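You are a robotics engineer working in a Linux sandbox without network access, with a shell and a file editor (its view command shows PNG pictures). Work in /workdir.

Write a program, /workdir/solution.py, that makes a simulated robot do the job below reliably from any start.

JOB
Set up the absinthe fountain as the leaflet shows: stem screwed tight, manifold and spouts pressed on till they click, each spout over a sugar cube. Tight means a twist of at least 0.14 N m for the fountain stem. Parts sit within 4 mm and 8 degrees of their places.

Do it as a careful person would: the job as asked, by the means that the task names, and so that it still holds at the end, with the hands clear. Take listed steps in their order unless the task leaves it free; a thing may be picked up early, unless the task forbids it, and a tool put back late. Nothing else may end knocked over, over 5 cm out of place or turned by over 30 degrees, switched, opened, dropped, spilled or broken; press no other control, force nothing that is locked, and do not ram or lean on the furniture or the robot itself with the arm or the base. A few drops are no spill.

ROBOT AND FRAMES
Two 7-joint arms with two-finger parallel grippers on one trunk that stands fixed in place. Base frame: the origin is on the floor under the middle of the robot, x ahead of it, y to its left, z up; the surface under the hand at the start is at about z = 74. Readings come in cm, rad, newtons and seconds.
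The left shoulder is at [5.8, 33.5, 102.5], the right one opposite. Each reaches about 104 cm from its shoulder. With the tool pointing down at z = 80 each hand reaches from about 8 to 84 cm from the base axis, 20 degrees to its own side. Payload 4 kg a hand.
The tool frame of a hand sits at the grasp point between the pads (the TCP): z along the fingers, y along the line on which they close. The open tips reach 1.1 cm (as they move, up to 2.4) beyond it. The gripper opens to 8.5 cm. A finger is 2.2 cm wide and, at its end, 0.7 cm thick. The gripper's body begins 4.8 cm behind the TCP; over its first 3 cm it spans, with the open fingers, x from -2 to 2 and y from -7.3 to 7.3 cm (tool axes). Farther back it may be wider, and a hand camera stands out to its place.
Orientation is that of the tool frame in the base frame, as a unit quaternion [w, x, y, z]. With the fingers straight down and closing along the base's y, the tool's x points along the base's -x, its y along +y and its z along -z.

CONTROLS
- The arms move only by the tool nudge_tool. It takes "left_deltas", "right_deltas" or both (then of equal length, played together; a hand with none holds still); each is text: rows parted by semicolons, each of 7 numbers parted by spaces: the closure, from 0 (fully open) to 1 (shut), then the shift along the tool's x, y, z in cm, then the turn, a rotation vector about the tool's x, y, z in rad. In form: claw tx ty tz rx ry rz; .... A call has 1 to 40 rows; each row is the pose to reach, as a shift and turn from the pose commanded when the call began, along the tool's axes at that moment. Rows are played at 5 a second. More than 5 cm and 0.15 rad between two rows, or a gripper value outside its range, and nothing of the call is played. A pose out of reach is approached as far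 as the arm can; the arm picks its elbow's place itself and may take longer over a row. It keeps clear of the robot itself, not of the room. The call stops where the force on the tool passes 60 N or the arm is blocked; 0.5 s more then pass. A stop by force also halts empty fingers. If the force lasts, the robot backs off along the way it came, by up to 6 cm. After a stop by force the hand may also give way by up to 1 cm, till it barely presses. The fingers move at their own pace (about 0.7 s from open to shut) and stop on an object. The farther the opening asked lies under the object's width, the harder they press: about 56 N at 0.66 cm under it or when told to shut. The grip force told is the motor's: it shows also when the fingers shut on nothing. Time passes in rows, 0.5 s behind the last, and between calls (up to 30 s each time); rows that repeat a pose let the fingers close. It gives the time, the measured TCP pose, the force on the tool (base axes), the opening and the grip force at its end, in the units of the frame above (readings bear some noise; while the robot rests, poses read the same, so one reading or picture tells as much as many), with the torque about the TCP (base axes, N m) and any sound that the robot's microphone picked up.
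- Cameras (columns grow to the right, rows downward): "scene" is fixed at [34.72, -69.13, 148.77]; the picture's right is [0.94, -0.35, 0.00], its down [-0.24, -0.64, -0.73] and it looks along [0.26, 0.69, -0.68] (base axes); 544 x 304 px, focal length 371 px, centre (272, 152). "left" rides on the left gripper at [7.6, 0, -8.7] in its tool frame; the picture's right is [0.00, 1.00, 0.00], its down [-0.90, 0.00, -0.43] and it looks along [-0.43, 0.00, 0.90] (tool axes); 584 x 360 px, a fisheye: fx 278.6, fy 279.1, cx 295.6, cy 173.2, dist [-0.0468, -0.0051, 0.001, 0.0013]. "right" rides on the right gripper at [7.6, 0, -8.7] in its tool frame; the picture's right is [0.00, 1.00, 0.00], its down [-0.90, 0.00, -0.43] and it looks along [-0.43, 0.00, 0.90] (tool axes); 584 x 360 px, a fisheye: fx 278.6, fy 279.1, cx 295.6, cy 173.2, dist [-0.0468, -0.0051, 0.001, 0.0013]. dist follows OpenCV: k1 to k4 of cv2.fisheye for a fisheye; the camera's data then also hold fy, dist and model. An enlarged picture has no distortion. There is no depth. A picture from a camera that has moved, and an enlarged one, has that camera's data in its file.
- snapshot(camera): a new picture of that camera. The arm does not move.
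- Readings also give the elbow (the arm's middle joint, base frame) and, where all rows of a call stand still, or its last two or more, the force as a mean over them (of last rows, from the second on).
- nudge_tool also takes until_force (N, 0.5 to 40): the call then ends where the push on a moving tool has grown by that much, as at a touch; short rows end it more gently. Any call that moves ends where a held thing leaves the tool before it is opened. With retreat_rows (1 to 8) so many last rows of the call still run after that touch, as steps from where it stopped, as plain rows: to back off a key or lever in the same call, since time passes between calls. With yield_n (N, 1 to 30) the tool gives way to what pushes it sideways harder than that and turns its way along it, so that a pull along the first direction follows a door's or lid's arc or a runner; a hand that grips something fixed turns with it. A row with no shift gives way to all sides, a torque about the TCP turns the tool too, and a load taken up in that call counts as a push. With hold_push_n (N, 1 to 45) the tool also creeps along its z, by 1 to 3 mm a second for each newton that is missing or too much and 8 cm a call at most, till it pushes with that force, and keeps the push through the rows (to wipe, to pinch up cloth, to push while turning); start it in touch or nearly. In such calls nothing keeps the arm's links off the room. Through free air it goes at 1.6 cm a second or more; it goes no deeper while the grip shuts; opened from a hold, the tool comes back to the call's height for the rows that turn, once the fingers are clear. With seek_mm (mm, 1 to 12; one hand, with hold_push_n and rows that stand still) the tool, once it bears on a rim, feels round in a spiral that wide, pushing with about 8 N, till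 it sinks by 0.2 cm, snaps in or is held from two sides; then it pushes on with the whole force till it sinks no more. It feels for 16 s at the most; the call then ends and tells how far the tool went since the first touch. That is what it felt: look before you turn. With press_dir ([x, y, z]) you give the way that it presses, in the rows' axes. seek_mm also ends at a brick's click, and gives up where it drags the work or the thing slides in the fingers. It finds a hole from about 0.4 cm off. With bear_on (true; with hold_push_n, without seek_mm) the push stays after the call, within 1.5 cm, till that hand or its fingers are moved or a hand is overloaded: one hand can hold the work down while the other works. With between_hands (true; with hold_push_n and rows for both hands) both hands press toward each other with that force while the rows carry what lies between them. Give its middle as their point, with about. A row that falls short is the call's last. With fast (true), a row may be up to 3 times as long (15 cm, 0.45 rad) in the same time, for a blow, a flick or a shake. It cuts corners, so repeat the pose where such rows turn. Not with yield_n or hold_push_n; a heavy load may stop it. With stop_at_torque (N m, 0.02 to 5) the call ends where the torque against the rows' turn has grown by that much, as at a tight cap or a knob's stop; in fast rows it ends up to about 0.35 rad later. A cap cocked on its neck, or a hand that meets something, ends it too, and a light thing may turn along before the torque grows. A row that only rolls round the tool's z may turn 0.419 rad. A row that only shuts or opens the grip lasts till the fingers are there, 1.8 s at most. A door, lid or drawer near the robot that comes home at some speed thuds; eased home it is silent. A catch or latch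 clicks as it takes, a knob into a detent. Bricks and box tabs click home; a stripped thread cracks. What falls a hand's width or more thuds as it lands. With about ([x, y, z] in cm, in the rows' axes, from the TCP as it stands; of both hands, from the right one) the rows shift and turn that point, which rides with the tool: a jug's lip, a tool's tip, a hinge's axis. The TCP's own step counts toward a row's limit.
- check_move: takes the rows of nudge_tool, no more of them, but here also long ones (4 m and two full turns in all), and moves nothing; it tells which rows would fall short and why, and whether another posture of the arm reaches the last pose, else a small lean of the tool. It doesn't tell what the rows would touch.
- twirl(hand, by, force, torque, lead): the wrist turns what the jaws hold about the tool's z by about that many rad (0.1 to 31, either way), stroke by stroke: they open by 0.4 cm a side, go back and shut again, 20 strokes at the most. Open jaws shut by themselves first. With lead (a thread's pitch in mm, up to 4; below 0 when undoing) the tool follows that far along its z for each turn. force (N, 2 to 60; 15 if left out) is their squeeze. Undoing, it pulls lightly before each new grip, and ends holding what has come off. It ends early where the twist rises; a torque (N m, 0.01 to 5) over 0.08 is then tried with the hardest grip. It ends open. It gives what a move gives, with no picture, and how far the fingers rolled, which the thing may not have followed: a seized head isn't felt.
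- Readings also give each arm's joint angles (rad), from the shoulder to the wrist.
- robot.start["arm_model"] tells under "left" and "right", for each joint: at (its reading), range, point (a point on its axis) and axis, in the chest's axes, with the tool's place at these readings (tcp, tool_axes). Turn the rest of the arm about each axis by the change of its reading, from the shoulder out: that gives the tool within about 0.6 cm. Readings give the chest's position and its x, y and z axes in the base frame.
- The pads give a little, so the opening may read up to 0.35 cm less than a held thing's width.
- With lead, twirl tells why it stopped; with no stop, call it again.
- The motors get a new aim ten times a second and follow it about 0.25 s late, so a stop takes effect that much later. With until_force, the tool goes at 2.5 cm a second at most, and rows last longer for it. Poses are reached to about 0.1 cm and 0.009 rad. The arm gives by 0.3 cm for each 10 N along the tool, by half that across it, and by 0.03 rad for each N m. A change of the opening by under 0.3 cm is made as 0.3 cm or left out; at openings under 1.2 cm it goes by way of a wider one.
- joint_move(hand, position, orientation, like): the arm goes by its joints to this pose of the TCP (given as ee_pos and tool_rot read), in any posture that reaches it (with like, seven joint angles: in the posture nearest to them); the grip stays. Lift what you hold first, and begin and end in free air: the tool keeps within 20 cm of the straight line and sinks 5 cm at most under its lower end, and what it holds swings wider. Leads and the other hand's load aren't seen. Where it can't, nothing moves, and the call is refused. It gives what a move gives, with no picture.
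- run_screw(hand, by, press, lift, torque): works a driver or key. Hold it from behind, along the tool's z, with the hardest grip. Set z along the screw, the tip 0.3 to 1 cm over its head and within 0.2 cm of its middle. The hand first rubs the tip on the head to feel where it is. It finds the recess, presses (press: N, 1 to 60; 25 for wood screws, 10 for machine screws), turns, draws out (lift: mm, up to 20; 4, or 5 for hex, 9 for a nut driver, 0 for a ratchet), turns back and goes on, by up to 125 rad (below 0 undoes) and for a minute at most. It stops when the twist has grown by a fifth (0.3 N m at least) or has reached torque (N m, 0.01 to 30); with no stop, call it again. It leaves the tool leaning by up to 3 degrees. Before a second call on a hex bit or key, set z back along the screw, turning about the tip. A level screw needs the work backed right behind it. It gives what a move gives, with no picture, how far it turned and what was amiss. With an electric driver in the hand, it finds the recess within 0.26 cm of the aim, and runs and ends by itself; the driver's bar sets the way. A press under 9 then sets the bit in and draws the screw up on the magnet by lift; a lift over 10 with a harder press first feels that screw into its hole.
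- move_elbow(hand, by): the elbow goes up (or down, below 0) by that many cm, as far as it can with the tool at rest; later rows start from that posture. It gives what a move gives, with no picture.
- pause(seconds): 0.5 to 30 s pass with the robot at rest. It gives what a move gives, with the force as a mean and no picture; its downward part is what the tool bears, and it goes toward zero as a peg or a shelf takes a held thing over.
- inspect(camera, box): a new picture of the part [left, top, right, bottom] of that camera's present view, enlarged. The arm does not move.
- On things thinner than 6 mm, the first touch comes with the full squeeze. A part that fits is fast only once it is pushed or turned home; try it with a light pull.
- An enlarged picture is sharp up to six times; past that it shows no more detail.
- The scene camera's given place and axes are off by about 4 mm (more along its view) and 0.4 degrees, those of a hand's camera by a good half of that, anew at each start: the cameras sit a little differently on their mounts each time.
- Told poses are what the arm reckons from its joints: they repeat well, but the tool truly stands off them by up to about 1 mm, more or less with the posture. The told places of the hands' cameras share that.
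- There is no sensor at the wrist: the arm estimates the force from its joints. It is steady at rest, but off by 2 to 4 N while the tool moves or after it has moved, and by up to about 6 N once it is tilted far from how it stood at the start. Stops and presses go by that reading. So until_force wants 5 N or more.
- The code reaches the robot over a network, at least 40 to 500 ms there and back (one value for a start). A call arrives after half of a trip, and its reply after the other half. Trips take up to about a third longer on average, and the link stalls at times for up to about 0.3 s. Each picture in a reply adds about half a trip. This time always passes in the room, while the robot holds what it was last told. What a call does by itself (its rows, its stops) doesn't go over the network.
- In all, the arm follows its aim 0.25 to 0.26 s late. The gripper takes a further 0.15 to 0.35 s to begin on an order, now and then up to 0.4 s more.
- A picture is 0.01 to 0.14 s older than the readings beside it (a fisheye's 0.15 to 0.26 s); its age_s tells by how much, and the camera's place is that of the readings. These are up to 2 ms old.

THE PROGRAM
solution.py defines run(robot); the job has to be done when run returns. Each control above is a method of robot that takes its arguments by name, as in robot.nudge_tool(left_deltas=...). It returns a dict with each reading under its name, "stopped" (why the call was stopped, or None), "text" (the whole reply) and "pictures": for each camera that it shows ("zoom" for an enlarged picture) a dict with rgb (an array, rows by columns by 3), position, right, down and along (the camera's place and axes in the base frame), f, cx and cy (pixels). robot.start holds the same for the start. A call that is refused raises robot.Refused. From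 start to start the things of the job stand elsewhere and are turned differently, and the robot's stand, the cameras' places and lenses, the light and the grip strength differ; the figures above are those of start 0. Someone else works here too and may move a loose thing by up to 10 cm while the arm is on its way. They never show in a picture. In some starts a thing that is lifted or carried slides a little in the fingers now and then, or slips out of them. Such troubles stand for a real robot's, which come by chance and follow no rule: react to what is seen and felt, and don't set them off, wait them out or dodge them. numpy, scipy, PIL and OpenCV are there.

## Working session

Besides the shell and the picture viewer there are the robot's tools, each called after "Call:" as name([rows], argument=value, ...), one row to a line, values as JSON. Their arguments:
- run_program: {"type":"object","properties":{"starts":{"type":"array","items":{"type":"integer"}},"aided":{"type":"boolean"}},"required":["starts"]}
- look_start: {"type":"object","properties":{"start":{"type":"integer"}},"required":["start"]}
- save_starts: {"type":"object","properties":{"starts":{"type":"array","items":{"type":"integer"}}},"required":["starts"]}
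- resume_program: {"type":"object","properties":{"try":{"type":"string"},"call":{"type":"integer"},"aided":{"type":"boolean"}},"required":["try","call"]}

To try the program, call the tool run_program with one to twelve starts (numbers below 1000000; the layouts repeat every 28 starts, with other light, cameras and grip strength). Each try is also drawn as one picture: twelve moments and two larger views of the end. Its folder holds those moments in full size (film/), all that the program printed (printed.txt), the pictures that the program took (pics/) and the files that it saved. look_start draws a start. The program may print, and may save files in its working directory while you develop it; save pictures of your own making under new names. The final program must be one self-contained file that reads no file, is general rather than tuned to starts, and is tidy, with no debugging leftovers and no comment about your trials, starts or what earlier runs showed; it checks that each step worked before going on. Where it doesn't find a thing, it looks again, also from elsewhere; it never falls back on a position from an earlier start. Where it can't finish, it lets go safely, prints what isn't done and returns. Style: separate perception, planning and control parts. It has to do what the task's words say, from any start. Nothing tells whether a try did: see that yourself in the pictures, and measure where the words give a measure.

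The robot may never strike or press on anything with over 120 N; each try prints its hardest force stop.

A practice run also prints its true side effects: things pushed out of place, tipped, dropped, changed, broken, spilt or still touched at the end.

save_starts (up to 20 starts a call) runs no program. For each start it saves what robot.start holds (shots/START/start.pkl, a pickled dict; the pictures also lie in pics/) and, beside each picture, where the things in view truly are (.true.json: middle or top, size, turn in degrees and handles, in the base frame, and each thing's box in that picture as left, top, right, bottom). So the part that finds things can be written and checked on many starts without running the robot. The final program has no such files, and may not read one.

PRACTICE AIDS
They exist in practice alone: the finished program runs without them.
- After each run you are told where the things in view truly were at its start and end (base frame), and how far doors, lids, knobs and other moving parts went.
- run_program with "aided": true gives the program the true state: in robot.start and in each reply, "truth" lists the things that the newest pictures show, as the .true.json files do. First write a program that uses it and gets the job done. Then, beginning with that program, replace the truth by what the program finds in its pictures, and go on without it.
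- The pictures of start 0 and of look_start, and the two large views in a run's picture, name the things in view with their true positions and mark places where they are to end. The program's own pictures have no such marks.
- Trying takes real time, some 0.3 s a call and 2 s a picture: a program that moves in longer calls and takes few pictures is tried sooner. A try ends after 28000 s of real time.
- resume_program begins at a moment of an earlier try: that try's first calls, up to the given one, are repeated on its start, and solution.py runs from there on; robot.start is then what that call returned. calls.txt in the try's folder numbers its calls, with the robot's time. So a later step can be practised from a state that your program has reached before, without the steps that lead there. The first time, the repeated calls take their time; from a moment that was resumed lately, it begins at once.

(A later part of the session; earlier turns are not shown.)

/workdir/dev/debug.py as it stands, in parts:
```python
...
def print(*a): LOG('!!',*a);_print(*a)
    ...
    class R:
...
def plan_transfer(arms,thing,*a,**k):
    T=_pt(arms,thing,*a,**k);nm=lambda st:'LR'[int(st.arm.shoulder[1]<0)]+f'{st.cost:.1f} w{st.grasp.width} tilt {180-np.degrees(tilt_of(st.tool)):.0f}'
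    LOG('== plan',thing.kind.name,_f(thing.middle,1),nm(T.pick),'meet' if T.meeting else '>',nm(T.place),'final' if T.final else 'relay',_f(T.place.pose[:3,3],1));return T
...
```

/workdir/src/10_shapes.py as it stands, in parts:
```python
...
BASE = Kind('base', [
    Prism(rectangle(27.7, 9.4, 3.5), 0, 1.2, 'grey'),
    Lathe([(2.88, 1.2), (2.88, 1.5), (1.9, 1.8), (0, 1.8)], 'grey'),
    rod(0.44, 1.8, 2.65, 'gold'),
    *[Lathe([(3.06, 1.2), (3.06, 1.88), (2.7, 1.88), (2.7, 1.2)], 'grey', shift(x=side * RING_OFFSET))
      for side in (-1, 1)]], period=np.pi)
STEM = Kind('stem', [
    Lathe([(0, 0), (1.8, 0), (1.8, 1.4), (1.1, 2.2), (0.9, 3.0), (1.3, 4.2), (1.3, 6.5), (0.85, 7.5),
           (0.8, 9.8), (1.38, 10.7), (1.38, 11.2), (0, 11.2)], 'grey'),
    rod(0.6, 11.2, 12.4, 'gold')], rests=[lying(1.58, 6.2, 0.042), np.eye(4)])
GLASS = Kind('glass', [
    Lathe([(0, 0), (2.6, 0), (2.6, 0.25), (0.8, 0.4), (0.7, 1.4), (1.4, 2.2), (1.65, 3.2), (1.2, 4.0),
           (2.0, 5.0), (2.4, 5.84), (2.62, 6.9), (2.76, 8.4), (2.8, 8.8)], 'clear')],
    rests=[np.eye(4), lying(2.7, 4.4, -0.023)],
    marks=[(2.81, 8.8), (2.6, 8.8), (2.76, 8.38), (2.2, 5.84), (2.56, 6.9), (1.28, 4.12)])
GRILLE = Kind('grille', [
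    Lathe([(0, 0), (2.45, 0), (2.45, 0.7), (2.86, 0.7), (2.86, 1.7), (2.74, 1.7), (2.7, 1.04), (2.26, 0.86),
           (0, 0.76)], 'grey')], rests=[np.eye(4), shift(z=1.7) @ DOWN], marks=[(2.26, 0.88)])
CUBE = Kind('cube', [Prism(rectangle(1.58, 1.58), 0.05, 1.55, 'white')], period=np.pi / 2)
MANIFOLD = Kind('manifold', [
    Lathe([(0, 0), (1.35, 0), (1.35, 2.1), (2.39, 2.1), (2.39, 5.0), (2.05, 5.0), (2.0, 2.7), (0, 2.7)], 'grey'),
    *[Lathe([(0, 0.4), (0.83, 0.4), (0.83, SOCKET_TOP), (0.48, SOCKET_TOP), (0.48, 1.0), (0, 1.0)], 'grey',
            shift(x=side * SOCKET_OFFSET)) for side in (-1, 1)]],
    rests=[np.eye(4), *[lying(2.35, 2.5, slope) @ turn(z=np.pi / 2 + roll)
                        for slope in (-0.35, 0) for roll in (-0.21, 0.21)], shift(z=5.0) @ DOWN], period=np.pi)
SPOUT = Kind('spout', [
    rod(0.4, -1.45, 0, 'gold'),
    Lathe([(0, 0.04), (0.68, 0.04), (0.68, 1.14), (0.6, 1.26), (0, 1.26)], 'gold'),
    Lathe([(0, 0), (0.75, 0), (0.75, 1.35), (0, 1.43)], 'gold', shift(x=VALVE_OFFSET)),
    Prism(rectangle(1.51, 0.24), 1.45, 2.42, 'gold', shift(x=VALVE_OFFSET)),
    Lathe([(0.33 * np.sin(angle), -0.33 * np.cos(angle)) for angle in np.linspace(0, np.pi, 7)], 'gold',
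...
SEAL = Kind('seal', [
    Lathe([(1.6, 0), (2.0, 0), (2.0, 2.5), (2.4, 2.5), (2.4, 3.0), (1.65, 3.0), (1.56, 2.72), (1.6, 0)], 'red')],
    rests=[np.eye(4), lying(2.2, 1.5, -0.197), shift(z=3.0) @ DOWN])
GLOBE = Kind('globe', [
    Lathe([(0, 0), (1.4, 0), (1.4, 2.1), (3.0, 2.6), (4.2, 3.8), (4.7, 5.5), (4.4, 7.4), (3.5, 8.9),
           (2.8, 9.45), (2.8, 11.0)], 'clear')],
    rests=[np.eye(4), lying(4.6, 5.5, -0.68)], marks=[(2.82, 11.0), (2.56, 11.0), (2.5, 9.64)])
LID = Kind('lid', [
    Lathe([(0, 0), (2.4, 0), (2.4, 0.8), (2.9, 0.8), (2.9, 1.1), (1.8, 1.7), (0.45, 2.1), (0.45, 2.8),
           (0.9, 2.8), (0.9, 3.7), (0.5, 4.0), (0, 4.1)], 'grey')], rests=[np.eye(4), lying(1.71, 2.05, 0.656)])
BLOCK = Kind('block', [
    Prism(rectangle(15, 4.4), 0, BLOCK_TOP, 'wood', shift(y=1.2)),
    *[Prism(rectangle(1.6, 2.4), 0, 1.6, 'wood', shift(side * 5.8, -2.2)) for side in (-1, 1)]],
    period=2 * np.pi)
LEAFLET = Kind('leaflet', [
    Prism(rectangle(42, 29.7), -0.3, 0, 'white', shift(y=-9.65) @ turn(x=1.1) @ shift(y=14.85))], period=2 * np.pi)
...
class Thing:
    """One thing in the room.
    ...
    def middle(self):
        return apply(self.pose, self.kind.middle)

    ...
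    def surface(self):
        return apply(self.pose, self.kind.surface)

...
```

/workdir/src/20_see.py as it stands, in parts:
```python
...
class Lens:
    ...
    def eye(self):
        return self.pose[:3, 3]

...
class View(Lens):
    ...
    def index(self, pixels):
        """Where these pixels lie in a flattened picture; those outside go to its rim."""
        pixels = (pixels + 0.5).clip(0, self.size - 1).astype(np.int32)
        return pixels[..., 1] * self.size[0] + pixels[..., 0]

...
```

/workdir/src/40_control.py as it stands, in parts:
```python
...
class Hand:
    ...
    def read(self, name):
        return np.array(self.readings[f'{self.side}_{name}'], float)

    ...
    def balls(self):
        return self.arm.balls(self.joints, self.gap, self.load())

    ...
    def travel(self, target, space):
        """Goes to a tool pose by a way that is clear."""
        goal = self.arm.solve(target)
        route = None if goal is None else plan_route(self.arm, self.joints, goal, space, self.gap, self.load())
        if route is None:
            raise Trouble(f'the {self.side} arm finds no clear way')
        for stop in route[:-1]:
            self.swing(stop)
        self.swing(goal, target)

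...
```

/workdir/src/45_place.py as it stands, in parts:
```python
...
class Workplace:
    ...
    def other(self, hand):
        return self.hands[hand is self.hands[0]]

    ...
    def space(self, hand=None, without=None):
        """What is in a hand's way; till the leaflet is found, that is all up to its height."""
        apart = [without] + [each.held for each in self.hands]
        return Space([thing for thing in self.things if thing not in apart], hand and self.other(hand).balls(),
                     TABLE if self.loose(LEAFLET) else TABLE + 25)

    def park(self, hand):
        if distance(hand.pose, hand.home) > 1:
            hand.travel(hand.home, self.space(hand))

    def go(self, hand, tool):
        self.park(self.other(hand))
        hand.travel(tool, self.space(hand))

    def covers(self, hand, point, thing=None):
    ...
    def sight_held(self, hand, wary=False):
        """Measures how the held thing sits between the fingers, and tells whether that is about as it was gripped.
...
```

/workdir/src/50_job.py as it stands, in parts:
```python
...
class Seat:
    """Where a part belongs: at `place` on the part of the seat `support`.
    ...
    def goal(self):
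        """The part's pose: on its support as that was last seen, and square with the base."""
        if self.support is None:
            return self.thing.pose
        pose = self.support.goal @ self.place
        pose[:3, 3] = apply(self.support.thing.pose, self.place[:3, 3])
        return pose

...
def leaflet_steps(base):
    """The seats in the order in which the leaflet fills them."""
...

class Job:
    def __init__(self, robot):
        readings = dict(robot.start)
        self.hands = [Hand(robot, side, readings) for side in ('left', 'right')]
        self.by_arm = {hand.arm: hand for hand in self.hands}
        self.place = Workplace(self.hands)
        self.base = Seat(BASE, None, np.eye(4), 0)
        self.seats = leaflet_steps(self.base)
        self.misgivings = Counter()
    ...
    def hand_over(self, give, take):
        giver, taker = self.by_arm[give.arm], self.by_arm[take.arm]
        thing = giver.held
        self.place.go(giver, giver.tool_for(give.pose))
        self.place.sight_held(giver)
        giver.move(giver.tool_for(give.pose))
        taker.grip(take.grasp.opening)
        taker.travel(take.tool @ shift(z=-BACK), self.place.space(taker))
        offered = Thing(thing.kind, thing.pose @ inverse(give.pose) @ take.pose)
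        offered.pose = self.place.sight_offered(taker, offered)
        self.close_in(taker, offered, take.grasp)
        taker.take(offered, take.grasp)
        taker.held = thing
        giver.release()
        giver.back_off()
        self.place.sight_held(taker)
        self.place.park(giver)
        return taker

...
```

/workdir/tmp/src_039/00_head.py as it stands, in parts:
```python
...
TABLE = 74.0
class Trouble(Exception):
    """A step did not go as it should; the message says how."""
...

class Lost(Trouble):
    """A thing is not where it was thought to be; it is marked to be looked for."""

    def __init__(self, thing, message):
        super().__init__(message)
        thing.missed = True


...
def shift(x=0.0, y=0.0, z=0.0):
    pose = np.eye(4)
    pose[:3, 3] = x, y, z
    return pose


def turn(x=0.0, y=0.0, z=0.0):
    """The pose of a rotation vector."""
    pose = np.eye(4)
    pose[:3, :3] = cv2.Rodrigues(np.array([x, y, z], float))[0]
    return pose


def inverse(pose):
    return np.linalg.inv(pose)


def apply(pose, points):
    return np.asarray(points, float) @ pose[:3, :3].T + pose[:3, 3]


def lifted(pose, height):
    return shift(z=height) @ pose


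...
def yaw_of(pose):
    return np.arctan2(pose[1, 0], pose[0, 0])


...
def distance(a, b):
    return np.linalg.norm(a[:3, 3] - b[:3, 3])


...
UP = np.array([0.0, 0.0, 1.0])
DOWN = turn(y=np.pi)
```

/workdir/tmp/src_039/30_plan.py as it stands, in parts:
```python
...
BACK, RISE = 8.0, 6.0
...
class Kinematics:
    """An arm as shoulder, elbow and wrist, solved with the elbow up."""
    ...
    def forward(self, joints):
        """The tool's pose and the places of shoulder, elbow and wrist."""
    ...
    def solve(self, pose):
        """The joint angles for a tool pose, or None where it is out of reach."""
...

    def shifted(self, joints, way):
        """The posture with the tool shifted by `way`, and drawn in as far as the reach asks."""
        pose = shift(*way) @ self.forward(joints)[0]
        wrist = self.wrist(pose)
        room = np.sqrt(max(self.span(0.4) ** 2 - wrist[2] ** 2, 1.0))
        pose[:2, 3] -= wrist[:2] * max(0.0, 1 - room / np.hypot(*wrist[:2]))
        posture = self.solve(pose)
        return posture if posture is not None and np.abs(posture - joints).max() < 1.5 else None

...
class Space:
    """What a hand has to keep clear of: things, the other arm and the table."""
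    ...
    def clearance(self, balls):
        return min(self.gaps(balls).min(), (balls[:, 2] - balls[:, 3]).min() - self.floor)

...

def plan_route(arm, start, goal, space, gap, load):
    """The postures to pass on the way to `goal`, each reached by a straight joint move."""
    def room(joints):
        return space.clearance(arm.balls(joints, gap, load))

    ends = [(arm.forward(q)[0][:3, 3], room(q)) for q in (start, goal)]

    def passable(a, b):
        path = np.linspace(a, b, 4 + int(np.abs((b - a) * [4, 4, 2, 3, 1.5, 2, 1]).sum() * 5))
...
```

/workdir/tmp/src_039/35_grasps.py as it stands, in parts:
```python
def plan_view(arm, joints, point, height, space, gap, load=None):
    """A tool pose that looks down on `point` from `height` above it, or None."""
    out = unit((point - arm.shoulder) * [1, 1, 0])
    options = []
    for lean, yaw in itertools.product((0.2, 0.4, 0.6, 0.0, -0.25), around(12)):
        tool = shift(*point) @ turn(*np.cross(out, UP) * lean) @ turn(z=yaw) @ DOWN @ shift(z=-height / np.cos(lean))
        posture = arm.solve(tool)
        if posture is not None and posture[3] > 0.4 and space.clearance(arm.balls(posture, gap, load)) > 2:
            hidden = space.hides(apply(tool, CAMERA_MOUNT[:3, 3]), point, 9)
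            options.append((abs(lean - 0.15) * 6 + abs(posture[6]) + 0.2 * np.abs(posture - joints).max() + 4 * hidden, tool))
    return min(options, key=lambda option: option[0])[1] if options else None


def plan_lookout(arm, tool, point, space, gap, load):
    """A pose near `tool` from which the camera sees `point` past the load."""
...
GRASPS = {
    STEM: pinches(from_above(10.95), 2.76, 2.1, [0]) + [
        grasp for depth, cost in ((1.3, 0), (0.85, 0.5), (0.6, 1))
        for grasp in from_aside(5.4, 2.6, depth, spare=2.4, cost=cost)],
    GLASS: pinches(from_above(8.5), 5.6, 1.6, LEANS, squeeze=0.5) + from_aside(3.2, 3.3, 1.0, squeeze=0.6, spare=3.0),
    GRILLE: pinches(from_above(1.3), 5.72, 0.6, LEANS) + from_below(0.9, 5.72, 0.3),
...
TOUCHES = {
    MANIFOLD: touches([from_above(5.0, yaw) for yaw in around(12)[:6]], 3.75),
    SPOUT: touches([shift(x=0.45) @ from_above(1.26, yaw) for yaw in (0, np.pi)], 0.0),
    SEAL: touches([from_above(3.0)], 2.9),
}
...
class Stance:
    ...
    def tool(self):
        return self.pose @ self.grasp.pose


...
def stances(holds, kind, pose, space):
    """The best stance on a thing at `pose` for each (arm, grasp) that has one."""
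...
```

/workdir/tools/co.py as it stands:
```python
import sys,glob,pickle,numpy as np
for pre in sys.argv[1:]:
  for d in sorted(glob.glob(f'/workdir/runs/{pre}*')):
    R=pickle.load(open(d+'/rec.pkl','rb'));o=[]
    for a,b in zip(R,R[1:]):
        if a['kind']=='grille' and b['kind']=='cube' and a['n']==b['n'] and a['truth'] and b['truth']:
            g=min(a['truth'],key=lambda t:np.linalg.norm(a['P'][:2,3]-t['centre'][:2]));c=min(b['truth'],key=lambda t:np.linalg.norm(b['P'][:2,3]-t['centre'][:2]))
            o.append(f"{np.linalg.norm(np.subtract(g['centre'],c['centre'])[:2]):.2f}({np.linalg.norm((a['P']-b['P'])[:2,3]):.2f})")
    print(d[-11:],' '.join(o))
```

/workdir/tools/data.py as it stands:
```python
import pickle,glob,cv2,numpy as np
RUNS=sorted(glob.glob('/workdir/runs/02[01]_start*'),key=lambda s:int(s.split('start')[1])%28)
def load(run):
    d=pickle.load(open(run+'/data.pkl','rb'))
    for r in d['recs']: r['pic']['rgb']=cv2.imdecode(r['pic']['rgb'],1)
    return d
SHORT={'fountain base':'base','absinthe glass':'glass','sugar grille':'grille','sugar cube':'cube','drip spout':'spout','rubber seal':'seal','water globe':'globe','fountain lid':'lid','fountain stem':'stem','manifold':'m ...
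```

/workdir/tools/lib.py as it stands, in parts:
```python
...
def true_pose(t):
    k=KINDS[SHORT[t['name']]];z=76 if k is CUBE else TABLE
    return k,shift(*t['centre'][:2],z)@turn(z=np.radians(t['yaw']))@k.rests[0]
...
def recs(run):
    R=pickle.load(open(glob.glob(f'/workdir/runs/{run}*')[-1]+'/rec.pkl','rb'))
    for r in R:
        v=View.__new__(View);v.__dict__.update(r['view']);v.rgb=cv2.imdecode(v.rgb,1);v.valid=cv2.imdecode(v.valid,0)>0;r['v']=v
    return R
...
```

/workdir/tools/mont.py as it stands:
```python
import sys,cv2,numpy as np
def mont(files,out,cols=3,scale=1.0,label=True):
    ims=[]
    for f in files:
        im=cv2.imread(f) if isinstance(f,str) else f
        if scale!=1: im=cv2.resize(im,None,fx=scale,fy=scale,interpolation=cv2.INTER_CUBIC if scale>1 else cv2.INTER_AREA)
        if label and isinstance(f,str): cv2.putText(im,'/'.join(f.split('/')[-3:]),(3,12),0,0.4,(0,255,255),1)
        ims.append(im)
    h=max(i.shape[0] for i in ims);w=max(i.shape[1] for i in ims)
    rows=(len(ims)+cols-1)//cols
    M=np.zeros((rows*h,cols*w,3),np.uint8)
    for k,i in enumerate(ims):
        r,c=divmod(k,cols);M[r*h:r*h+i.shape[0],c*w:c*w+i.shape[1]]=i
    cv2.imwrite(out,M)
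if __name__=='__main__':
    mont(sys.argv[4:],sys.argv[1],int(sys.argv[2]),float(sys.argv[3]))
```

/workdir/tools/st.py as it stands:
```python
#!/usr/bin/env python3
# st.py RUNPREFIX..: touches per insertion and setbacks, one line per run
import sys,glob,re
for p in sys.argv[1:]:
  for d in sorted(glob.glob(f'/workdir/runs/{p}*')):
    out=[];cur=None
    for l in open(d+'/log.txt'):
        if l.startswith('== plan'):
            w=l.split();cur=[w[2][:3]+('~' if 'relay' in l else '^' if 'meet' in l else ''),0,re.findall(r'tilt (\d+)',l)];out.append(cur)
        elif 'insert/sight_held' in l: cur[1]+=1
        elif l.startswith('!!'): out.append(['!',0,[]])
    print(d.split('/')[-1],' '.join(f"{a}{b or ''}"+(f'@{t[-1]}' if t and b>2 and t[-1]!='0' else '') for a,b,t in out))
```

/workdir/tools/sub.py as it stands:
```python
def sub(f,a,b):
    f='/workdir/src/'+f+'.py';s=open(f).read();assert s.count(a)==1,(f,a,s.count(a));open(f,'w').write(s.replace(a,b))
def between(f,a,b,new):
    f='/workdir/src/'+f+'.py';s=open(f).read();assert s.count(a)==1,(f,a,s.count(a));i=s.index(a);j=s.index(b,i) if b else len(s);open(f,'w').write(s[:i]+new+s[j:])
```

```bash
cd /workdir; n=$(grep -n "== plan spout" runs/040_start69/log.txt | head -1 | cut -d: -f1); sed -n "$n,\$p" runs/040_start69/log.txt | cut -c1-200 | head -60
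```

```text
== plan spout 39.9 -13.2 74.8 L0.1 w2.53 tilt 0 meet R2.3 w1.4 tilt 10 final 57.7 11.0 89.5
#258 627.3 l nudge  p=60.90 10.26 100.14 F=3.1 0.9 -1.2 g=4.56/0.1 
#259 629.5 l joint  p=39.51 -12.39 84.54 F=0.9 2.1 -2.8 g=4.56/0.2 
#260    sight_loose/sight spout s=0.65 (was 0.48) moved 0.10 -0.06 0.00 0.1deg c=39.88 -13.27 74.75 tilt=90.0 yaw=161.2 | TRUE d=-0.02 0.03 0.05 tilt=90 yaw=161.0 z=[73.9, 75.5]
#261 631.3 l nudge  p=39.65 -12.47 81.39 F=0.5 1.3 -1.4 g=4.56/0.0 
#262 634.0 l nudge until_force=9 p=39.68 -12.45 76.52 F=0.6 1.3 -0.3 g=4.56/0.0 
#263    pick/sight_between_fingers spout s=0.59 (was 0.45) moved -0.02 0.06 0.00 0.1deg c=39.86 -13.21 74.75 tilt=90.0 yaw=161.3 | TRUE d=-0.04 0.09 0.05 tilt=90 yaw=161.0 z=[73.9, 75.5]
#264 636.2 l nudge  p=39.66 -12.45 76.60 F=0.5 1.5 -0.8 g=2.48/34.9 
#265    pick/sight_between_fingers spout s=0.58 (was 0.52) moved 0.03 0.00 0.00 0.4deg c=39.89 -13.21 74.75 tilt=90.0 yaw=161.0 | TRUE d=-0.01 0.09 0.05 tilt=90 yaw=161.0 z=[73.9, 75.5]
#266 638.6 l nudge  p=39.62 -12.42 82.57 F=1.6 0.1 -3.0 g=2.48/35.1 
#267 643.3 l joint  p=54.51 -17.58 85.19 F=2.9 2.9 -0.3 g=2.48/34.4 
#268 648.7 l joint  p=43.15 -17.50 91.10 F=1.7 0.7 -3.1 g=2.48/35.2 
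#269    hand_over/sight_held spout s=0.61 (was 0.49 0.61/0.62) moved -0.01 -0.00 -0.05 0.1deg c=43.06 -19.41 90.41 tilt=0.1 yaw=11.7 | TRUE d=-0.04 -0.01 0.01 tilt=0 yaw=12.0 z=[88.4, 92.3]
#270 650.6 l nudge  p=43.14 -17.48 91.18 F=2.0 0.7 -3.5 g=2.48/35.1 
#271 652.0 r nudge  p=33.09 -45.99 106.02 F=0.2 -1.3 0.2 g=2.91/0.0 
#272 661.2 r joint  p=42.16 -19.56 100.70 F=-0.5 -2.2 -0.5 g=2.91/0.0 
#273    hand_over/sight_offered spout s=0.62 (was 0.35 0.62/0.63) moved 0.04 -0.13 -0.00 0.0deg c=43.09 -19.52 90.49 tilt=0.1 yaw=11.7 | TRUE d=-0.01 -0.12 -0.01 tilt=0 yaw=12.0 z=[88.5, 92.4]
#274 663.2 r nudge  p=41.68 -19.87 97.54 F=0.7 -1.5 -0.5 g=2.91/0.0 
#275 665.9 r nudge until_force=9 p=40.94 -19.97 93.11 F=0.4 -1.6 6.9 g=2.91/0.5 
#276 668.2 r nudge  p=40.82 -20.00 92.80 F=-0.3 1.2 -0.5 g=1.36/32.0 
#277 670.5 l nudge  p=43.28 -17.58 91.37 F=3.8 1.8 -3.3 g=4.53/0.0 
#278 672.0 l nudge  p=41.55 -9.60 91.14 F=3.7 1.6 0.5 g=4.56/0.0 
#279    hand_over/sight_held spout s=0.75 (was 0.53 0.75/0.76) moved -0.09 -0.08 0.02 1.3deg c=43.04 -19.67 90.62 tilt=0.1 yaw=13.0 | TRUE d=-0.06 -0.17 -0.18 tilt=1 yaw=13.0 z=[88.8, 92.8]
!! Setback: the left arm finds no clear way.
#280 677.0 l nudge  p=41.56 -9.65 91.17 F=3.6 1.6 0.6 g=8.53/0.0 
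!! Setback: the left arm finds no clear way.
#281 680.3 l nudge  p=41.56 -9.65 91.17 F=3.6 1.6 0.5 g=8.53/0.0 
!! Setback: the left arm finds no clear way.
#282 683.6 l nudge  p=41.56 -9.65 91.17 F=3.6 1.6 0.5 g=8.53/0.1 
!! Setback: the left arm finds no clear way.
#283 687.0 l nudge  p=41.56 -9.65 91.17 F=3.7 1.7 0.6 g=8.53/0.0 
!! Setback: the left arm finds no clear way.
#284 690.5 l nudge  p=41.56 -9.65 91.17 F=3.7 1.7 0.6 g=8.53/0.1 
!! Setback: the left arm finds no clear way.
#285 693.8 l nudge  p=41.56 -9.65 91.17 F=3.6 1.6 0.7 g=8.53/0.0 
!! Setback: the left arm finds no clear way.
#286 697.3 l nudge  p=41.57 -9.65 91.17 F=3.6 1.5 0.7 g=8.53/0.0 
!! Setback: the left arm finds no clear way.
#287 700.7 l nudge  p=41.56 -9.65 91.17 F=3.7 1.5 0.5 g=8.53/0.0 
!! Setback: the left arm finds no clear way.
#288 704.2 l nudge  p=41.56 -9.65 91.17 F=3.7 1.5 0.6 g=8.53/0.1 
!! Setback: the left arm finds no clear way.
!! Not done: a spout is not in its place.
!! Not done: a spout is not in its place.
!! Not done: a seal is not in its place.
!! Not done: a globe is not in its place.
!! Not done: a lid is not in its place.
== real 874 calls 288
```

View /workdir/runs/040_start69/film.png

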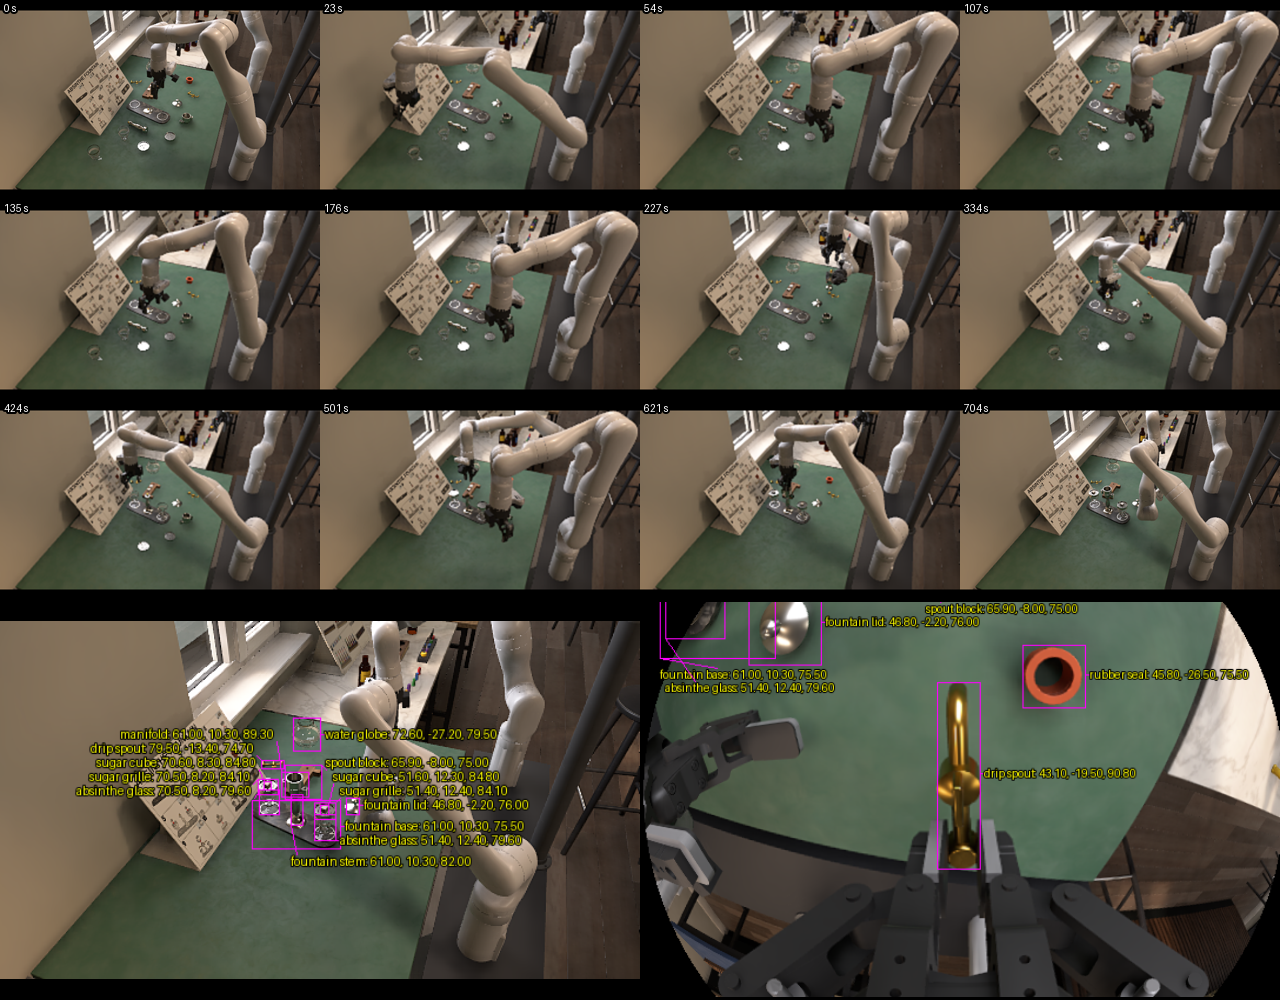

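```bash
cd /workdir; cat > tmp/r69.py <<'EOF'
exec(open('tools/lib.py').read())
st=pickle.load(open('shots/1/start.pkl','rb'))
arms=[Kinematics(st['arm_model'][s],st['chest position']) for s in('left','right')];L,R=arms
rs={r['n']:r for r in recs('040_start69')}
TL=rs[269]['v'].tool.copy();TL[:3,3]=41.56,-9.65,91.17;TR=rs[279]['v'].tool
qL,qR=L.solve(TL),R.solve(TR);print(qL,L.solve(rs[269]['v'].tool),qR,L.limits.T)
B=shift(61,10.3,74)@turn(z=np.radians(168))
things=[Thing(BASE,B)]+[Thing(a,B@g) for a,g in [(STEM,shift(z=1.8)),(GLASS,shift(9.7,0,1.2)),(GLASS,shift(-9.7,0,1.2)),(GRILLE,shift(9.7,0,9.3)),(GRILLE,shift(-9.7,0,9.3)),(MANIFOLD,shift(z=12.85))]]+[Thing(SEAL,shift(45.8,-26.5,74)),Thing(LID,shift(46.8,-2.2,74)),Thing(GLOBE,shift(72.6,-27.2,74)),Thing(LEAFLET,shift(87.9,15,74)@turn(z=-np.pi/2))]
load=apply(inverse(TR)@rs[279]['P'],SPOUT.surface[::5])
sp=Space(things,R.balls(qR,1.36,load))
home=shift(33,46,TABLE+32)@turn(z=0.9)@DOWN;g=L.solve(home);print(g)
if __name__=='__main__':
  print(L.forward(qL)[1],sp.clearance(L.balls(qL,8.5)),Space(things).clearance(L.balls(qL,8.5)))
  t0=time.time();print(plan_route(L,qL,g,sp,8.5,None),time.time()-t0)
  for s in np.linspace(0,1,11):
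    q=qL+s*(g-qL);print(round(s,1),L.forward(q)[0][:3,3],round(sp.clearance(L.balls(q,8.5)),1),L.shifted(q,14*UP))
EOF
python3 tmp/r69.py
```

```text
[ 0.4   1.08  0.    2.23  0.98 -1.66  1.71] [ 0.58  1.07  0.    2.07  0.79 -1.57  1.57] [ 0.34  0.4  -0.    1.77 -0.02  1.14 -0.12] [[-2.93 -2.08 -2.93  0.15 -2.93 -1.92 -2.93]
 [ 2.93  2.08  2.93  2.41  2.93  1.92  2.93]]
[-0.45 -0.01  0.    1.83  0.    1.33  2.69]
[[  6.01  32.98 102.47]
 [ 40.27  18.62 122.23]
 [ 35.38  20.68  91.23]] 4.121325082041074 7.807785307082564
None 1.5218291282653809
0.0 [41.56 -9.65 91.17] 4.1 [ 0.4   0.65  0.    2.29  0.98 -1.45  1.39]
0.1 [49.54 -5.63 88.02] 3.7 [ 0.31  0.57  0.    2.2   0.99 -1.13  1.47]
0.2 [57.23  1.5  86.28] -1.6 [ 0.23  0.49  0.    2.11  1.03 -0.81  1.5 ]
0.3 [63.05 11.04 86.09] -0.9 None
0.4 [65.85 21.74 87.23] 4.3 None
0.5 [65.21 32.1  89.31] 9.5 None
0.6 [61.42 40.7  91.95] 9.5 [-0.11  0.22  0.    1.75  0.09  0.57  2.61]
0.7 [55.33 46.56 94.92] 9.5 [-0.2   0.16  0.    1.65  0.16  0.87  2.56]
0.8 [47.99 49.24 98.16] 9.5 [-0.28  0.1   0.    1.56  0.14  1.17  2.59]
0.9 [ 40.35  48.87 101.81] 9.5 [-0.36  0.04  0.    1.47  0.08  1.48  2.64]
1.0 [ 33.  46. 106.] 9.5 [-0.45 -0.02  0.    1.38  0.    1.78  2.69]
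```

```bash
cd /workdir; cat > tmp/e1.py <<'EOF'
exec(open('/workdir/tools/sub.py').read())
between('30_plan','def plan_route(arm, start, goal, space, gap, load):','def plan_view(','''def sweep(a, b):
    """Roughly how far the hand moves between two postures, in cm."""
    return np.abs(b - a) @ [40, 40, 20, 30, 15, 20, 10]


def grow_route(arm, start, goal, passable):
    """A route found by growing trees of short moves from both ends till they meet, or None."""
    def grow(tree, target, steps):
        route = min(tree, key=lambda route: sweep(route[-1], target))
        count = 1 + int(sweep(route[-1], target) / 25)
        for stop in np.linspace(route[-1], target, count + 1)[1:1 + steps]:
            tool = arm.forward(stop)[0]
            if tool[2, 2] > 0.5 or np.any(np.abs(tool[:3, 3] - [54, 5, 100]) > [30, 55, 28]) or not passable(route[-1], stop):
                break
            route = route + [stop]
            tree.append(route)
        return route

    random, trees = np.random.default_rng(0), ([[start]], [[goal]])
    for k in range(600):
        target = random.normal(start + random.random() * (goal - start), [0.4, 0.4, 0, 0.4, 0.7, 0.7, 0.7])
        near = grow(trees[k % 2], target.clip(*arm.limits.T), 2)
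        far = grow(trees[1 - k % 2], near[-1], 40)
        if sweep(near[-1], far[-1]) < 1e-3:
            return (near + far[-2::-1])[::-1 if k % 2 else 1]
    return None


def plan_route(arm, start, goal, space, gap, load):
    """The postures to pass on the way to `goal`, each reached by a straight joint move, or None."""
    def room(joints):
        return space.clearance(arm.balls(joints, gap, load))

    ends = [(arm.forward(q)[0][:3, 3], room(q)) for q in (start, goal)]

    def passable(a, b):
        path = np.linspace(a, b, 4 + int(sweep(a, b) / 2))
        places = np.array([arm.forward(q)[0][:3, 3] for q in path])
        if places[:, 2].min() < min(places[0, 2], places[-1, 2]) - 3.0:
            return False
        if np.linalg.norm(places - np.linspace(places[0], places[-1], len(path)), axis=1).max() > 14:
            return False
        return all(room(q) >= min([3.0] + [free - 0.3 + 0.2 * np.linalg.norm(place - end) for end, free in ends])
                   for q, place in zip(path, places))

    overhead = itertools.product((4, 8, 14, 22, 30), ((0.5,), (0, 1), (0, 0.5, 1), (0, 0.25, 0.5, 0.75, 1)))
    for height, shares in [(0, ()), *overhead]:
        stops = [arm.raised(start + share * (goal - start), height) for share in shares]
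        route = [start] + [stop for stop in stops if stop is not None] + [goal]
        if all(passable(a, b) for a, b in itertools.pairwise(route)):
            return route[1:]
    route = grow_route(arm, start, goal, passable)
    if route is None:
        return None
    kept = [0]
    while kept[-1] < len(route) - 1:
        here = kept[-1]
        kept.append(next((k for k in range(len(route) - 1, here, -1) if passable(route[here], route[k])), here + 1))
    return [route[k] for k in kept[1:]]


''')
sub('30_plan','''    def shifted(self, joints, way):
        """The posture with the tool shifted by `way`, and drawn in as far as the reach asks."""
        pose = shift(*way) @ self.forward(joints)[0]
''','''    def raised(self, joints, height):
        """The posture with the tool higher up, and drawn in as far as the reach asks."""
        pose = lifted(self.forward(joints)[0], height)
''')
sub('45_place','''        self.park(self.other(hand))
        hand.travel(tool, self.space(hand))
''','''        """Takes a hand to a pose, with the other one out of the way if that can be."""
        with contextlib.suppress(NoWay):
            self.park(self.other(hand))
        hand.travel(tool, self.space(hand))
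''')
sub('00_head','''class Lost(Trouble):''','''class NoWay(Trouble):
    """No route keeps clear of what is round the arm."""


class Lost(Trouble):''')
sub('40_control',"raise Trouble(f'the {self.side} arm finds no clear way')","raise NoWay(f'the {self.side} arm finds no clear way')")
sub('50_job',"""        self.place.sight_held(taker)
        self.place.park(giver)
""","""        self.place.sight_held(taker)
""")
EOF
python3 tmp/e1.py; cat > tmp/r69b.py <<'EOF'
exec(open('tmp/r69.py').read().split("if __name__")[0])
t0=time.time();r=plan_route(L,qL,g,sp,8.5,None);print(time.time()-t0)
for q in r: print(q,L.forward(q)[0][:3,3],L.forward(q)[0][:3,2],round(sp.clearance(L.balls(q,8.5)),1))
EOF
python3 tmp/r69b.py
```

```text
[ 0.4   1.08  0.    2.23  0.98 -1.66  1.71] [ 0.58  1.07  0.    2.07  0.79 -1.57  1.57] [ 0.34  0.4  -0.    1.77 -0.02  1.14 -0.12] [[-2.93 -2.08 -2.93  0.15 -2.93 -1.92 -2.93]
 [ 2.93  2.08  2.93  2.41  2.93  1.92  2.93]]
[-0.45 -0.01  0.    1.83  0.    1.33  2.69]
1.4559810161590576Traceback (most recent call last):
  File "/workdir/tmp/e1.py", line 2, in <module>
    between('30_plan','def plan_route(arm, start, goal, space, gap, load):','def plan_view(','''def sweep(a, b):
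    ~~~~~~~^^^^^^^^^^^^^^^^^^^^^^^^^^^^^^^^^^^^^^^^^^^^^^^^^^^^^^^^^^^^^^^^^^^^^^^^^^^^^^^^^^^^^^^^^^^^^^^^^^^^^
        """Roughly how far the hand moves between two postures, in cm."""
        ^^^^^^^^^^^^^^^^^^^^^^^^^^^^^^^^^^^^^^^^^^^^^^^^^^^^^^^^^^^^^^^^^
    ...<58 lines>...
    
    
    ''')
    ^^^^
  File "<string>", line 4, in between
ValueError: substring not found
Traceback (most recent call last):
  File "/workdir/tmp/r69b.py", line 3, in <module>
    for q in r: print(q,L.forward(q)[0][:3,3],L.forward(q)[0][:3,2],round(sp.clearance(L.balls(q,8.5)),1))
             ^
TypeError: 'NoneType' object is not iterable
```

```bash
cd /workdir; tail -3 src/30_plan.py; sed -i "s/,'def plan_view(','''def sweep/,None,'''def sweep/" tmp/e1.py; python3 tmp/e1.py && python3 tmp/r69b.py | tail -n +4
```

```text
    return None


0.2849769592285156
[ 0.12  0.1   0.    2.01  0.62 -0.26  2.26] [ 65.27  20.92 118.72] [ 0.91 -0.27 -0.31] 9.5
[-0.45 -0.01  0.    1.83  0.    1.33  2.69] [ 33.  46. 106.] [ 0.  0. -1.] 9.5
```

```bash
cd /workdir; cat tools/data.py; cat > tmp/mc.py <<'EOF'
exec(open('tools/lib.py').read())
src=open('src/50_job.py').read();exec(src[:src.index('class Job')])
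st=pickle.load(open('shots/1/start.pkl','rb'))
arms=[Kinematics(st['arm_model'][s],st['chest position']) for s in('left','right')];nm={arms[0]:'L',arms[1]:'R'}
homes={a:a.solve(shift(33,46*s,TABLE+32)@turn(z=0.9*s)@DOWN) for a,s in zip(arms,(1,-1))}
LAY=[[t for t in load(r)['things'] if t['name'] in SHORT] for r in RUNS]
_g=grow_route;G=[0]
def grow_route(*a): G[0]+=1;return _g(*a)
def layout(rng):
    T=[Thing(*true_pose(t)) for t in LAY[rng.integers(len(LAY))]]
    if not any(t.kind is LEAFLET for t in T): T.append(Thing(LEAFLET,shift(90,8,74)@turn(z=-np.pi/2)))
    for t in T:
        if t.kind in(LEAFLET,BLOCK,CUBE): continue
        sp=Space([u for u in T if u is not t]);old=t.pose
        for _ in range(30):
            m=shift(*t.middle[:2]);t.pose=shift(*rng.normal(0,5,2))@m@turn(z=rng.uniform(0,6.3))@inverse(m)@old
            if sp.tree.query(t.surface())[0].min()>3 and 35<t.middle[0]<(68 if t.kind is BASE else 82) and (-5<t.middle[1]<26 if t.kind is BASE else -45<t.middle[1]<58): break
            t.pose=old
    return T
def job(seed):
    rng=np.random.default_rng(seed);T=layout(rng);base=Seat(BASE,None,np.eye(4),0);base.thing=[t for t in T if t.kind is BASE][0];Q=dict(homes);bad=[]
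    def go(a,tool,held,gap,load,what,park=True):
        o=arms[a is arms[0]];rest=[t for t in T if t is not held]
        if park and np.abs(Q[o]-homes[o]).max()>1e-6:
            if plan_route(o,Q[o],homes[o],Space(rest,a.balls(Q[a],gap,load)),5,None) is None: bad.append('park '+what)
            Q[o]=homes[o]
        q=a.solve(tool)
        if q is None: bad.append('unsolved '+what);return
        if plan_route(a,Q[a],q,Space(rest,o.balls(Q[o],2.5)),gap,load) is None: bad.append('route '+what)
        Q[a]=q
    def at(a,tool):
        q=a.solve(tool)
        if q is not None: Q[a]=q
    for seat in leaflet_steps(base):
        k=seat.kind;th=min([t for t in T if t.kind is k and not t.fitted],key=lambda t:distance(t.pose,seat.goal))
        try:
          for _ in range(3):
            X=plan_transfer(arms,th,seat.goal,Space([t for t in T if t is not th]),Counter());p=X.pick;ld=lambda s:apply(inverse(s.grasp.pose),k.surface[::5])
            go(p.arm,p.tool@shift(z=-BACK),None,p.grasp.opening,None,k.name+' pick');at(p.arm,lifted(p.tool,RISE))
            if X.meeting:
                g,t=X.meeting;go(g.arm,g.tool,th,g.grasp.width,ld(g),k.name+' give');go(t.arm,t.tool@shift(z=-BACK),th,t.grasp.opening,None,k.name+' take',False)
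                at(t.arm,t.tool);at(g.arm,g.tool@shift(z=-BACK))
            s=X.place;sp=Space([t for t in T if t is not th])
            lk=plan_lookout(s.arm,s.tool,seat.goal[:3,3],sp,s.grasp.width,ld(s)) if X.final else lifted(s.tool,RISE)
            if X.final and np.allclose(lk,lifted(s.tool,RISE)): bad.append('nolookout '+k.name)
            go(s.arm,lk,th,s.grasp.width,ld(s),k.name+' place');at(s.arm,s.tool@shift(z=-BACK));th.pose=s.pose
            if X.final: break
        except Trouble as e: bad.append(str(e)+f' {th.middle.round(0)}')
        th.pose=seat.goal;th.fitted=True;seat.thing=th
        if k in TOUCHES and not stances(itertools.product(arms,TOUCHES[k]),k,th.pose,Space([t for t in T if t is not th])): bad.append('nopress '+k.name)
    return bad,base.thing.pose
if __name__=='__main__':
  t0=time.time();n=0
  for seed in range(int(sys.argv[1]),9999,2):
    bad,B=job(seed);n+=1
    if bad: print(seed,B[:2,3].round(0),round(np.degrees(yaw_of(B))),bad,flush=True)
    if time.time()-t0>float(sys.argv[2]): break
  print(n,'jobs; grown',G[0])
EOF
python3 tmp/mc.py 0 400 > tmp/mc0.txt 2>&1 & python3 tmp/mc.py 1 400 > tmp/mc1.txt 2>&1; wait; cut -c1-200 tmp/mc0.txt tmp/mc1.txt | head -50
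```

```text
import pickle,glob,cv2,numpy as np
RUNS=sorted(glob.glob('/workdir/runs/02[01]_start*'),key=lambda s:int(s.split('start')[1])%28)
def load(run):
    d=pickle.load(open(run+'/data.pkl','rb'))
    for r in d['recs']: r['pic']['rgb']=cv2.imdecode(r['pic']['rgb'],1)
    return d
SHORT={'fountain base':'base','absinthe glass':'glass','sugar grille':'grille','sugar cube':'cube','drip spout':'spout','rubber seal':'seal','water globe':'globe','fountain lid':'lid','fountain stem':'stem','manifold':'manifold','spout block':'block','fountain leaflet':'leaflet'}
66 [58. 11.] 159 ['no hand gets at the spout [ 78. -15.  75.]']
118 [71. 15.] 82 ['no hand gets at the spout [ 81. -22.  75.]']
90 jobs; grown 40
23 [54. 15.] 82 ['no hand gets at the stem [82. 56. 76.]']
57 [54. 19.] 35 ['no hand gets at the stem [78. 49. 76.]']
87 jobs; grown 54
```

```bash
cd /workdir; cat > tmp/mc2.py <<'EOF'
exec(open('tmp/mc.py').read().split("if __name__=='__main__':\n  t0")[0])
for seed,k,xy in((66,SPOUT,(78,-15)),(118,SPOUT,(81,-22)),(23,STEM,(82,56)),(57,STEM,(78,49))):
    T=layout(np.random.default_rng(seed));th=min([t for t in T if t.kind is k],key=lambda t:np.linalg.norm(t.middle[:2]-xy))
    near=[(t.kind.name,t.middle.round(0).tolist(),round(cKDTree(t.surface()).query(th.surface())[0].min(),1)) for t in T if t is not th and np.linalg.norm(t.middle-th.middle)<t.kind.radius+14]
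    H=list(itertools.product(arms,GRASPS[k]))
    print(seed,th.middle,'x',th.pose[:3,0],'z',th.pose[:3,2],near,'free:',len(stances(H,k,th.pose,Space([]))))
EOF
python3 tmp/mc2.py
```

```text
66 [ 77.58 -15.08  74.75] x [-0.36  0.93  0.  ] z [0.93 0.36 0.  ] [('cube', [67.0, -6.0, 77.0], np.float64(9.0)), ('cube', [67.0, -10.0, 77.0], np.float64(7.4)), ('globe', [76.0, -26.0, 79.0], np.float64(4.4)), ('block', [66.0, -8.0, 75.0], np.float64(5.8)), ('leaflet', [85.0, 15.0, 87.0], np.float64(6.3))] free: 2
118 [ 81.24 -21.76  74.75] x [0.61 0.79 0.  ] z [ 0.79 -0.61  0.  ] [('cube', [70.0, -14.0, 77.0], np.float64(11.1)), ('cube', [72.0, -17.0, 77.0], np.float64(7.9)), ('globe', [76.0, -30.0, 79.0], np.float64(3.2)), ('block', [70.0, -16.0, 75.0], np.float64(3.2)), ('leaflet', [90.0, 10.0, 87.0], np.float64(7.1))] free: 4
23 [81.63 56.26 75.57] x [-0.   -0.04 -1.  ] z [ 0.04  1.   -0.04] [('glass', [74.0, 54.0, 78.0], np.float64(4.0))] free: 5
57 [78.   49.42 75.57] x [ 0.04  0.02 -1.  ] z [-0.9  -0.43 -0.04] [('glass', [78.0, 39.0, 78.0], np.float64(5.1)), ('glass', [75.0, 57.0, 78.0], np.float64(4.7)), ('grille', [63.0, 43.0, 75.0], np.float64(7.6)), ('leaflet', [93.0, 18.0, 87.0], np.float64(11.4))] free: 6
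```

```bash
cd /workdir; for r in 64 65; do n=$(grep -n "did not close" runs/040_start$r/log.txt | head -1 | cut -d: -f1); sed -n "$((n-7)),$((n+1))p" runs/040_start$r/log.txt | cut -c1-200; sed -n "$n,$((n+14))p" runs/040_start$r/log.txt | grep found; echo; done; n=$(grep -n "does not sit" runs/040_start84/log.txt | head -1 | cut -d: -f1); sed -n "$((n-22)),$((n))p" runs/040_start84/log.txt | grep -v nudge | cut -c1-210; python3 tools/st.py 040; python3 tools/co.py 040
```

```text
#335 804.3 l joint  p=53.54 -13.94 86.60 F=0.0 0.3 0.0 g=2.32/0.1 
#336    sight_loose/sight seal s=0.88 (was 0.32) moved -0.23 -0.36 0.00 0.0deg c=54.56 -12.96 75.50 tilt=0.0 yaw=135.0 | TRUE d=-0.04 -0.06 0.00 tilt=0 yaw=-85.0 z=[74.0, 77.0]
#337 806.5 l nudge  p=53.35 -14.21 83.48 F=-0.6 0.8 0.0 g=2.32/0.1 
#338 809.1 l nudge until_force=9 p=53.30 -14.19 78.68 F=0.4 0.2 -1.1 g=2.32/0.1 
#339    pick/sight_between_fingers seal s=0.01 (was 0.01) moved 0.02 -0.02 0.00 0.0deg c=54.58 -12.98 75.50 tilt=0.0 yaw=135.0 | TRUE d=-0.62 5.42 0.00 tilt=0 yaw=-85.0 z=[74.0, 77.0]
#340 810.8 l nudge  p=53.31 -14.19 78.73 F=0.4 0.2 -1.0 g=0.59/0.1 
#341 812.2 l nudge  p=53.31 -14.19 78.73 F=0.5 0.2 -1.0 g=2.32/0.0 
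!! Setback: the left fingers did not close on the seal.
#342 813.9 l nudge  p=53.31 -14.24 86.69 F=0.9 -0.1 -0.2 g=2.32/0.1 
== found 1 of 1 [('seal', '55.0 -18.2 75.5', 0)]

#170 491.9 l joint  p=76.14 46.32 84.32 F=-0.8 -0.1 -0.3 g=7.8/0.1 
#171    sight_loose/sight grille s=0.67 (was 0.44) moved -0.13 -0.07 0.00 0.0deg c=78.32 46.95 74.85 tilt=0.0 yaw=-165.0 | TRUE d=0.02 -0.05 0.05 tilt=0 yaw=-73.0 z=[74.0, 75.7]
#172 494.1 l nudge  p=76.83 46.55 81.32 F=1.6 -1.9 -0.4 g=7.8/0.0 
#173 496.9 l nudge until_force=9 p=78.00 46.89 76.72 F=0.3 -0.5 0.0 g=7.8/0.0 
#174    pick/sight_between_fingers grille s=0.02 (was 0.00) moved -0.25 0.02 0.00 0.0deg c=78.07 46.97 74.85 tilt=0.0 yaw=-165.0 | TRUE d=5.67 -0.73 0.05 tilt=0 yaw=-72.0 z=[74.0, 75.7]
#175 498.7 l nudge  p=77.98 46.89 76.67 F=0.2 -0.5 -0.1 g=4.68/0.1 
#176 499.9 l nudge  p=77.98 46.89 76.67 F=0.0 -0.4 -0.1 g=7.8/0.0 
!! Setback: the left fingers did not close on the grille.
#177 501.5 l nudge  p=75.99 46.32 84.43 F=0.6 -0.8 -0.3 g=7.8/0.1 
== found 1 of 1 [('grille', '72.5 47.9 74.8', 0)]

#210    pick/sight_between_fingers cube s=0.67 (was 0.59) moved -0.01 -0.05 0.00 0.4deg c=70.51 -8.95 76.80 tilt=0.0 yaw=-135.1 | TRUE d=0.11 -0.05 0.00 tilt=0 yaw=-45.0 z=[76.0, 77.6]
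#213 548.0 r joint  p=59.37 -1.48 93.72 F=-0.9 0.1 -0.8 g=1.61/19.0 
#214 550.4 r joint  p=45.51 1.23 92.92 F=0.5 -0.5 0.8 g=1.61/18.6 
#215    sight_support/sight grille s=0.74 (was 0.51) moved 0.17 0.05 0.00 0.0deg c=51.73 1.48 84.15 tilt=0.0 yaw=92.1 | TRUE d=0.13 -0.02 0.05 tilt=0 yaw=134.0 z=[83.3, 85.0]
#217    insert/sight_held cube s=0.61 (was 0.36 0.45/0.61) moved -0.20 -0.01 -0.34 0.7deg c=51.50 1.43 90.52 tilt=0.6 yaw=-178.2 | TRUE d=-0.20 0.03 -0.38 tilt=0 yaw=-88.0 z=[90.1, 91.7]
#222    look_over/sightings grille s=0.74 (was 0.55) moved -0.01 -0.05 0.00 0.0deg c=51.72 1.43 84.15 tilt=0.0 yaw=92.1 | TRUE d=0.02 -0.07 0.05 tilt=0 yaw=134.0 z=[83.3, 85.0]
#222    look_over/sightings cube s=0.72 (was 0.43 0.72) moved 0.35 -0.05 0.00 0.3deg c=52.07 1.38 84.85 tilt=0.0 yaw=92.3 | TRUE d=0.07 -0.02 0.05 tilt=0 yaw=-88.0 z=[84.0, 85.6]
#223 571.9 r joint  p=33.04 -46.01 106.02 F=0.2 2.1 -0.7 g=2.59/0.0 
#224 580.7 l joint  p=50.17 2.44 93.82 F=-1.7 0.2 -1.4 g=7.75/0.0 
#225    look_over/sightings grille s=0.72 (was 0.50) moved -0.08 -0.03 0.00 0.0deg c=51.64 1.40 84.15 tilt=0.0 yaw=92.1 | TRUE d=-0.06 -0.10 0.05 tilt=0 yaw=134.0 z=[83.3, 85.0]
#225    look_over/sightings cube s=0.64 (was 0.35 0.64) moved 0.34 -0.04 0.00 0.1deg c=51.98 1.36 84.85 tilt=0.0 yaw=92.1 | TRUE d=-0.02 -0.04 0.05 tilt=0 yaw=-88.0 z=[84.0, 85.6]
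#226 590.0 l joint  p=32.98 46.01 105.97 F=0.3 0.5 -0.4 g=7.75/0.1 
#227 599.0 r joint  p=50.20 0.27 93.85 F=-0.1 -1.2 0.6 g=2.59/0.0 
#228    look_over/sightings grille s=0.72 (was 0.47) moved 0.06 0.03 0.00 0.0deg c=51.70 1.43 84.15 tilt=0.0 yaw=92.1 | TRUE d=0.00 -0.07 0.05 tilt=0 yaw=134.0 z=[83.3, 85.0]
#228    look_over/sightings cube s=0.76 (was 0.39 0.76) moved 0.35 -0.04 0.00 0.6deg c=52.05 1.40 84.85 tilt=0.0 yaw=92.7 | TRUE d=0.05 -0.00 0.05 tilt=0 yaw=-88.0 z=[84.0, 85.6]
!! Setback: the cube does not sit as it should.
040_start64 ste^1 gla1 gla1 gri1 gri1 cub1 cub1 man1 spo^1 spo^1 sea ! sea8 glo1 lid1
040_start65 ste^1 gla1 gla1 gri1 gri ! gri1 cub1 cub1 man ! man1 spo^2 spo^1 sea ! sea5 glo4 lid1
040_start66 ste^1 gla1 gla1 gri1 gri1 cub1 cub1 man1 spo~ spo^2 spo^ ! spo^1 sea10@15 glo1 lid1
040_start67 ste^1 gla1 gla1 gri1 gri1 cub1 cub1 man1 spo^1 spo^1 sea5 glo2 lid1
040_start68 ste^1 gla1 gla1 gri1 gri1 cub1 cub1 man1 spo^1 spo^1 sea1 glo1 lid1
040_start69 ste^1 gla1 gla1 gri1 gri1 cub1 cub1 man1 spo^ ! ! ! ! ! ! ! ! ! ! ! ! ! ! !
040_start84 ste^1 gla1 gla1 gri1 gri1 cub1 cub1 ! cub1 man2 spo^ ! spo^1 spo^2 sea2 glo1 lid1
040_start85 ste^1 gla1 gla1 gri1 gri1 cub1 cub1 man1 spo^1 spo^1 sea2 glo1 lid1
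040_start64 0.10(0.07) 0.14(0.13) 0.10(0.07) 0.10(0.16)
040_start65 0.10(0.10) 0.10(0.12) 0.10(0.07) 0.10(0.09)
040_start66 0.20(0.14) 0.10(0.09) 0.14(0.14) 0.00(0.10)
040_start67 0.10(0.18) 0.10(0.07) 0.10(0.17) 0.10(0.07)
040_start68 0.20(0.21) 0.10(0.09) 0.20(0.21) 0.10(0.11)
040_start69 0.22(0.16) 0.14(0.13)
040_start84 0.20(0.19) 0.32(0.36) 0.32(0.34) 0.32(0.35) 0.10(0.08) 0.20(0.17) 0.00(0.07)
040_start85 0.20(0.13) 0.14(0.14) 0.14(0.14) 0.20(0.12)
```

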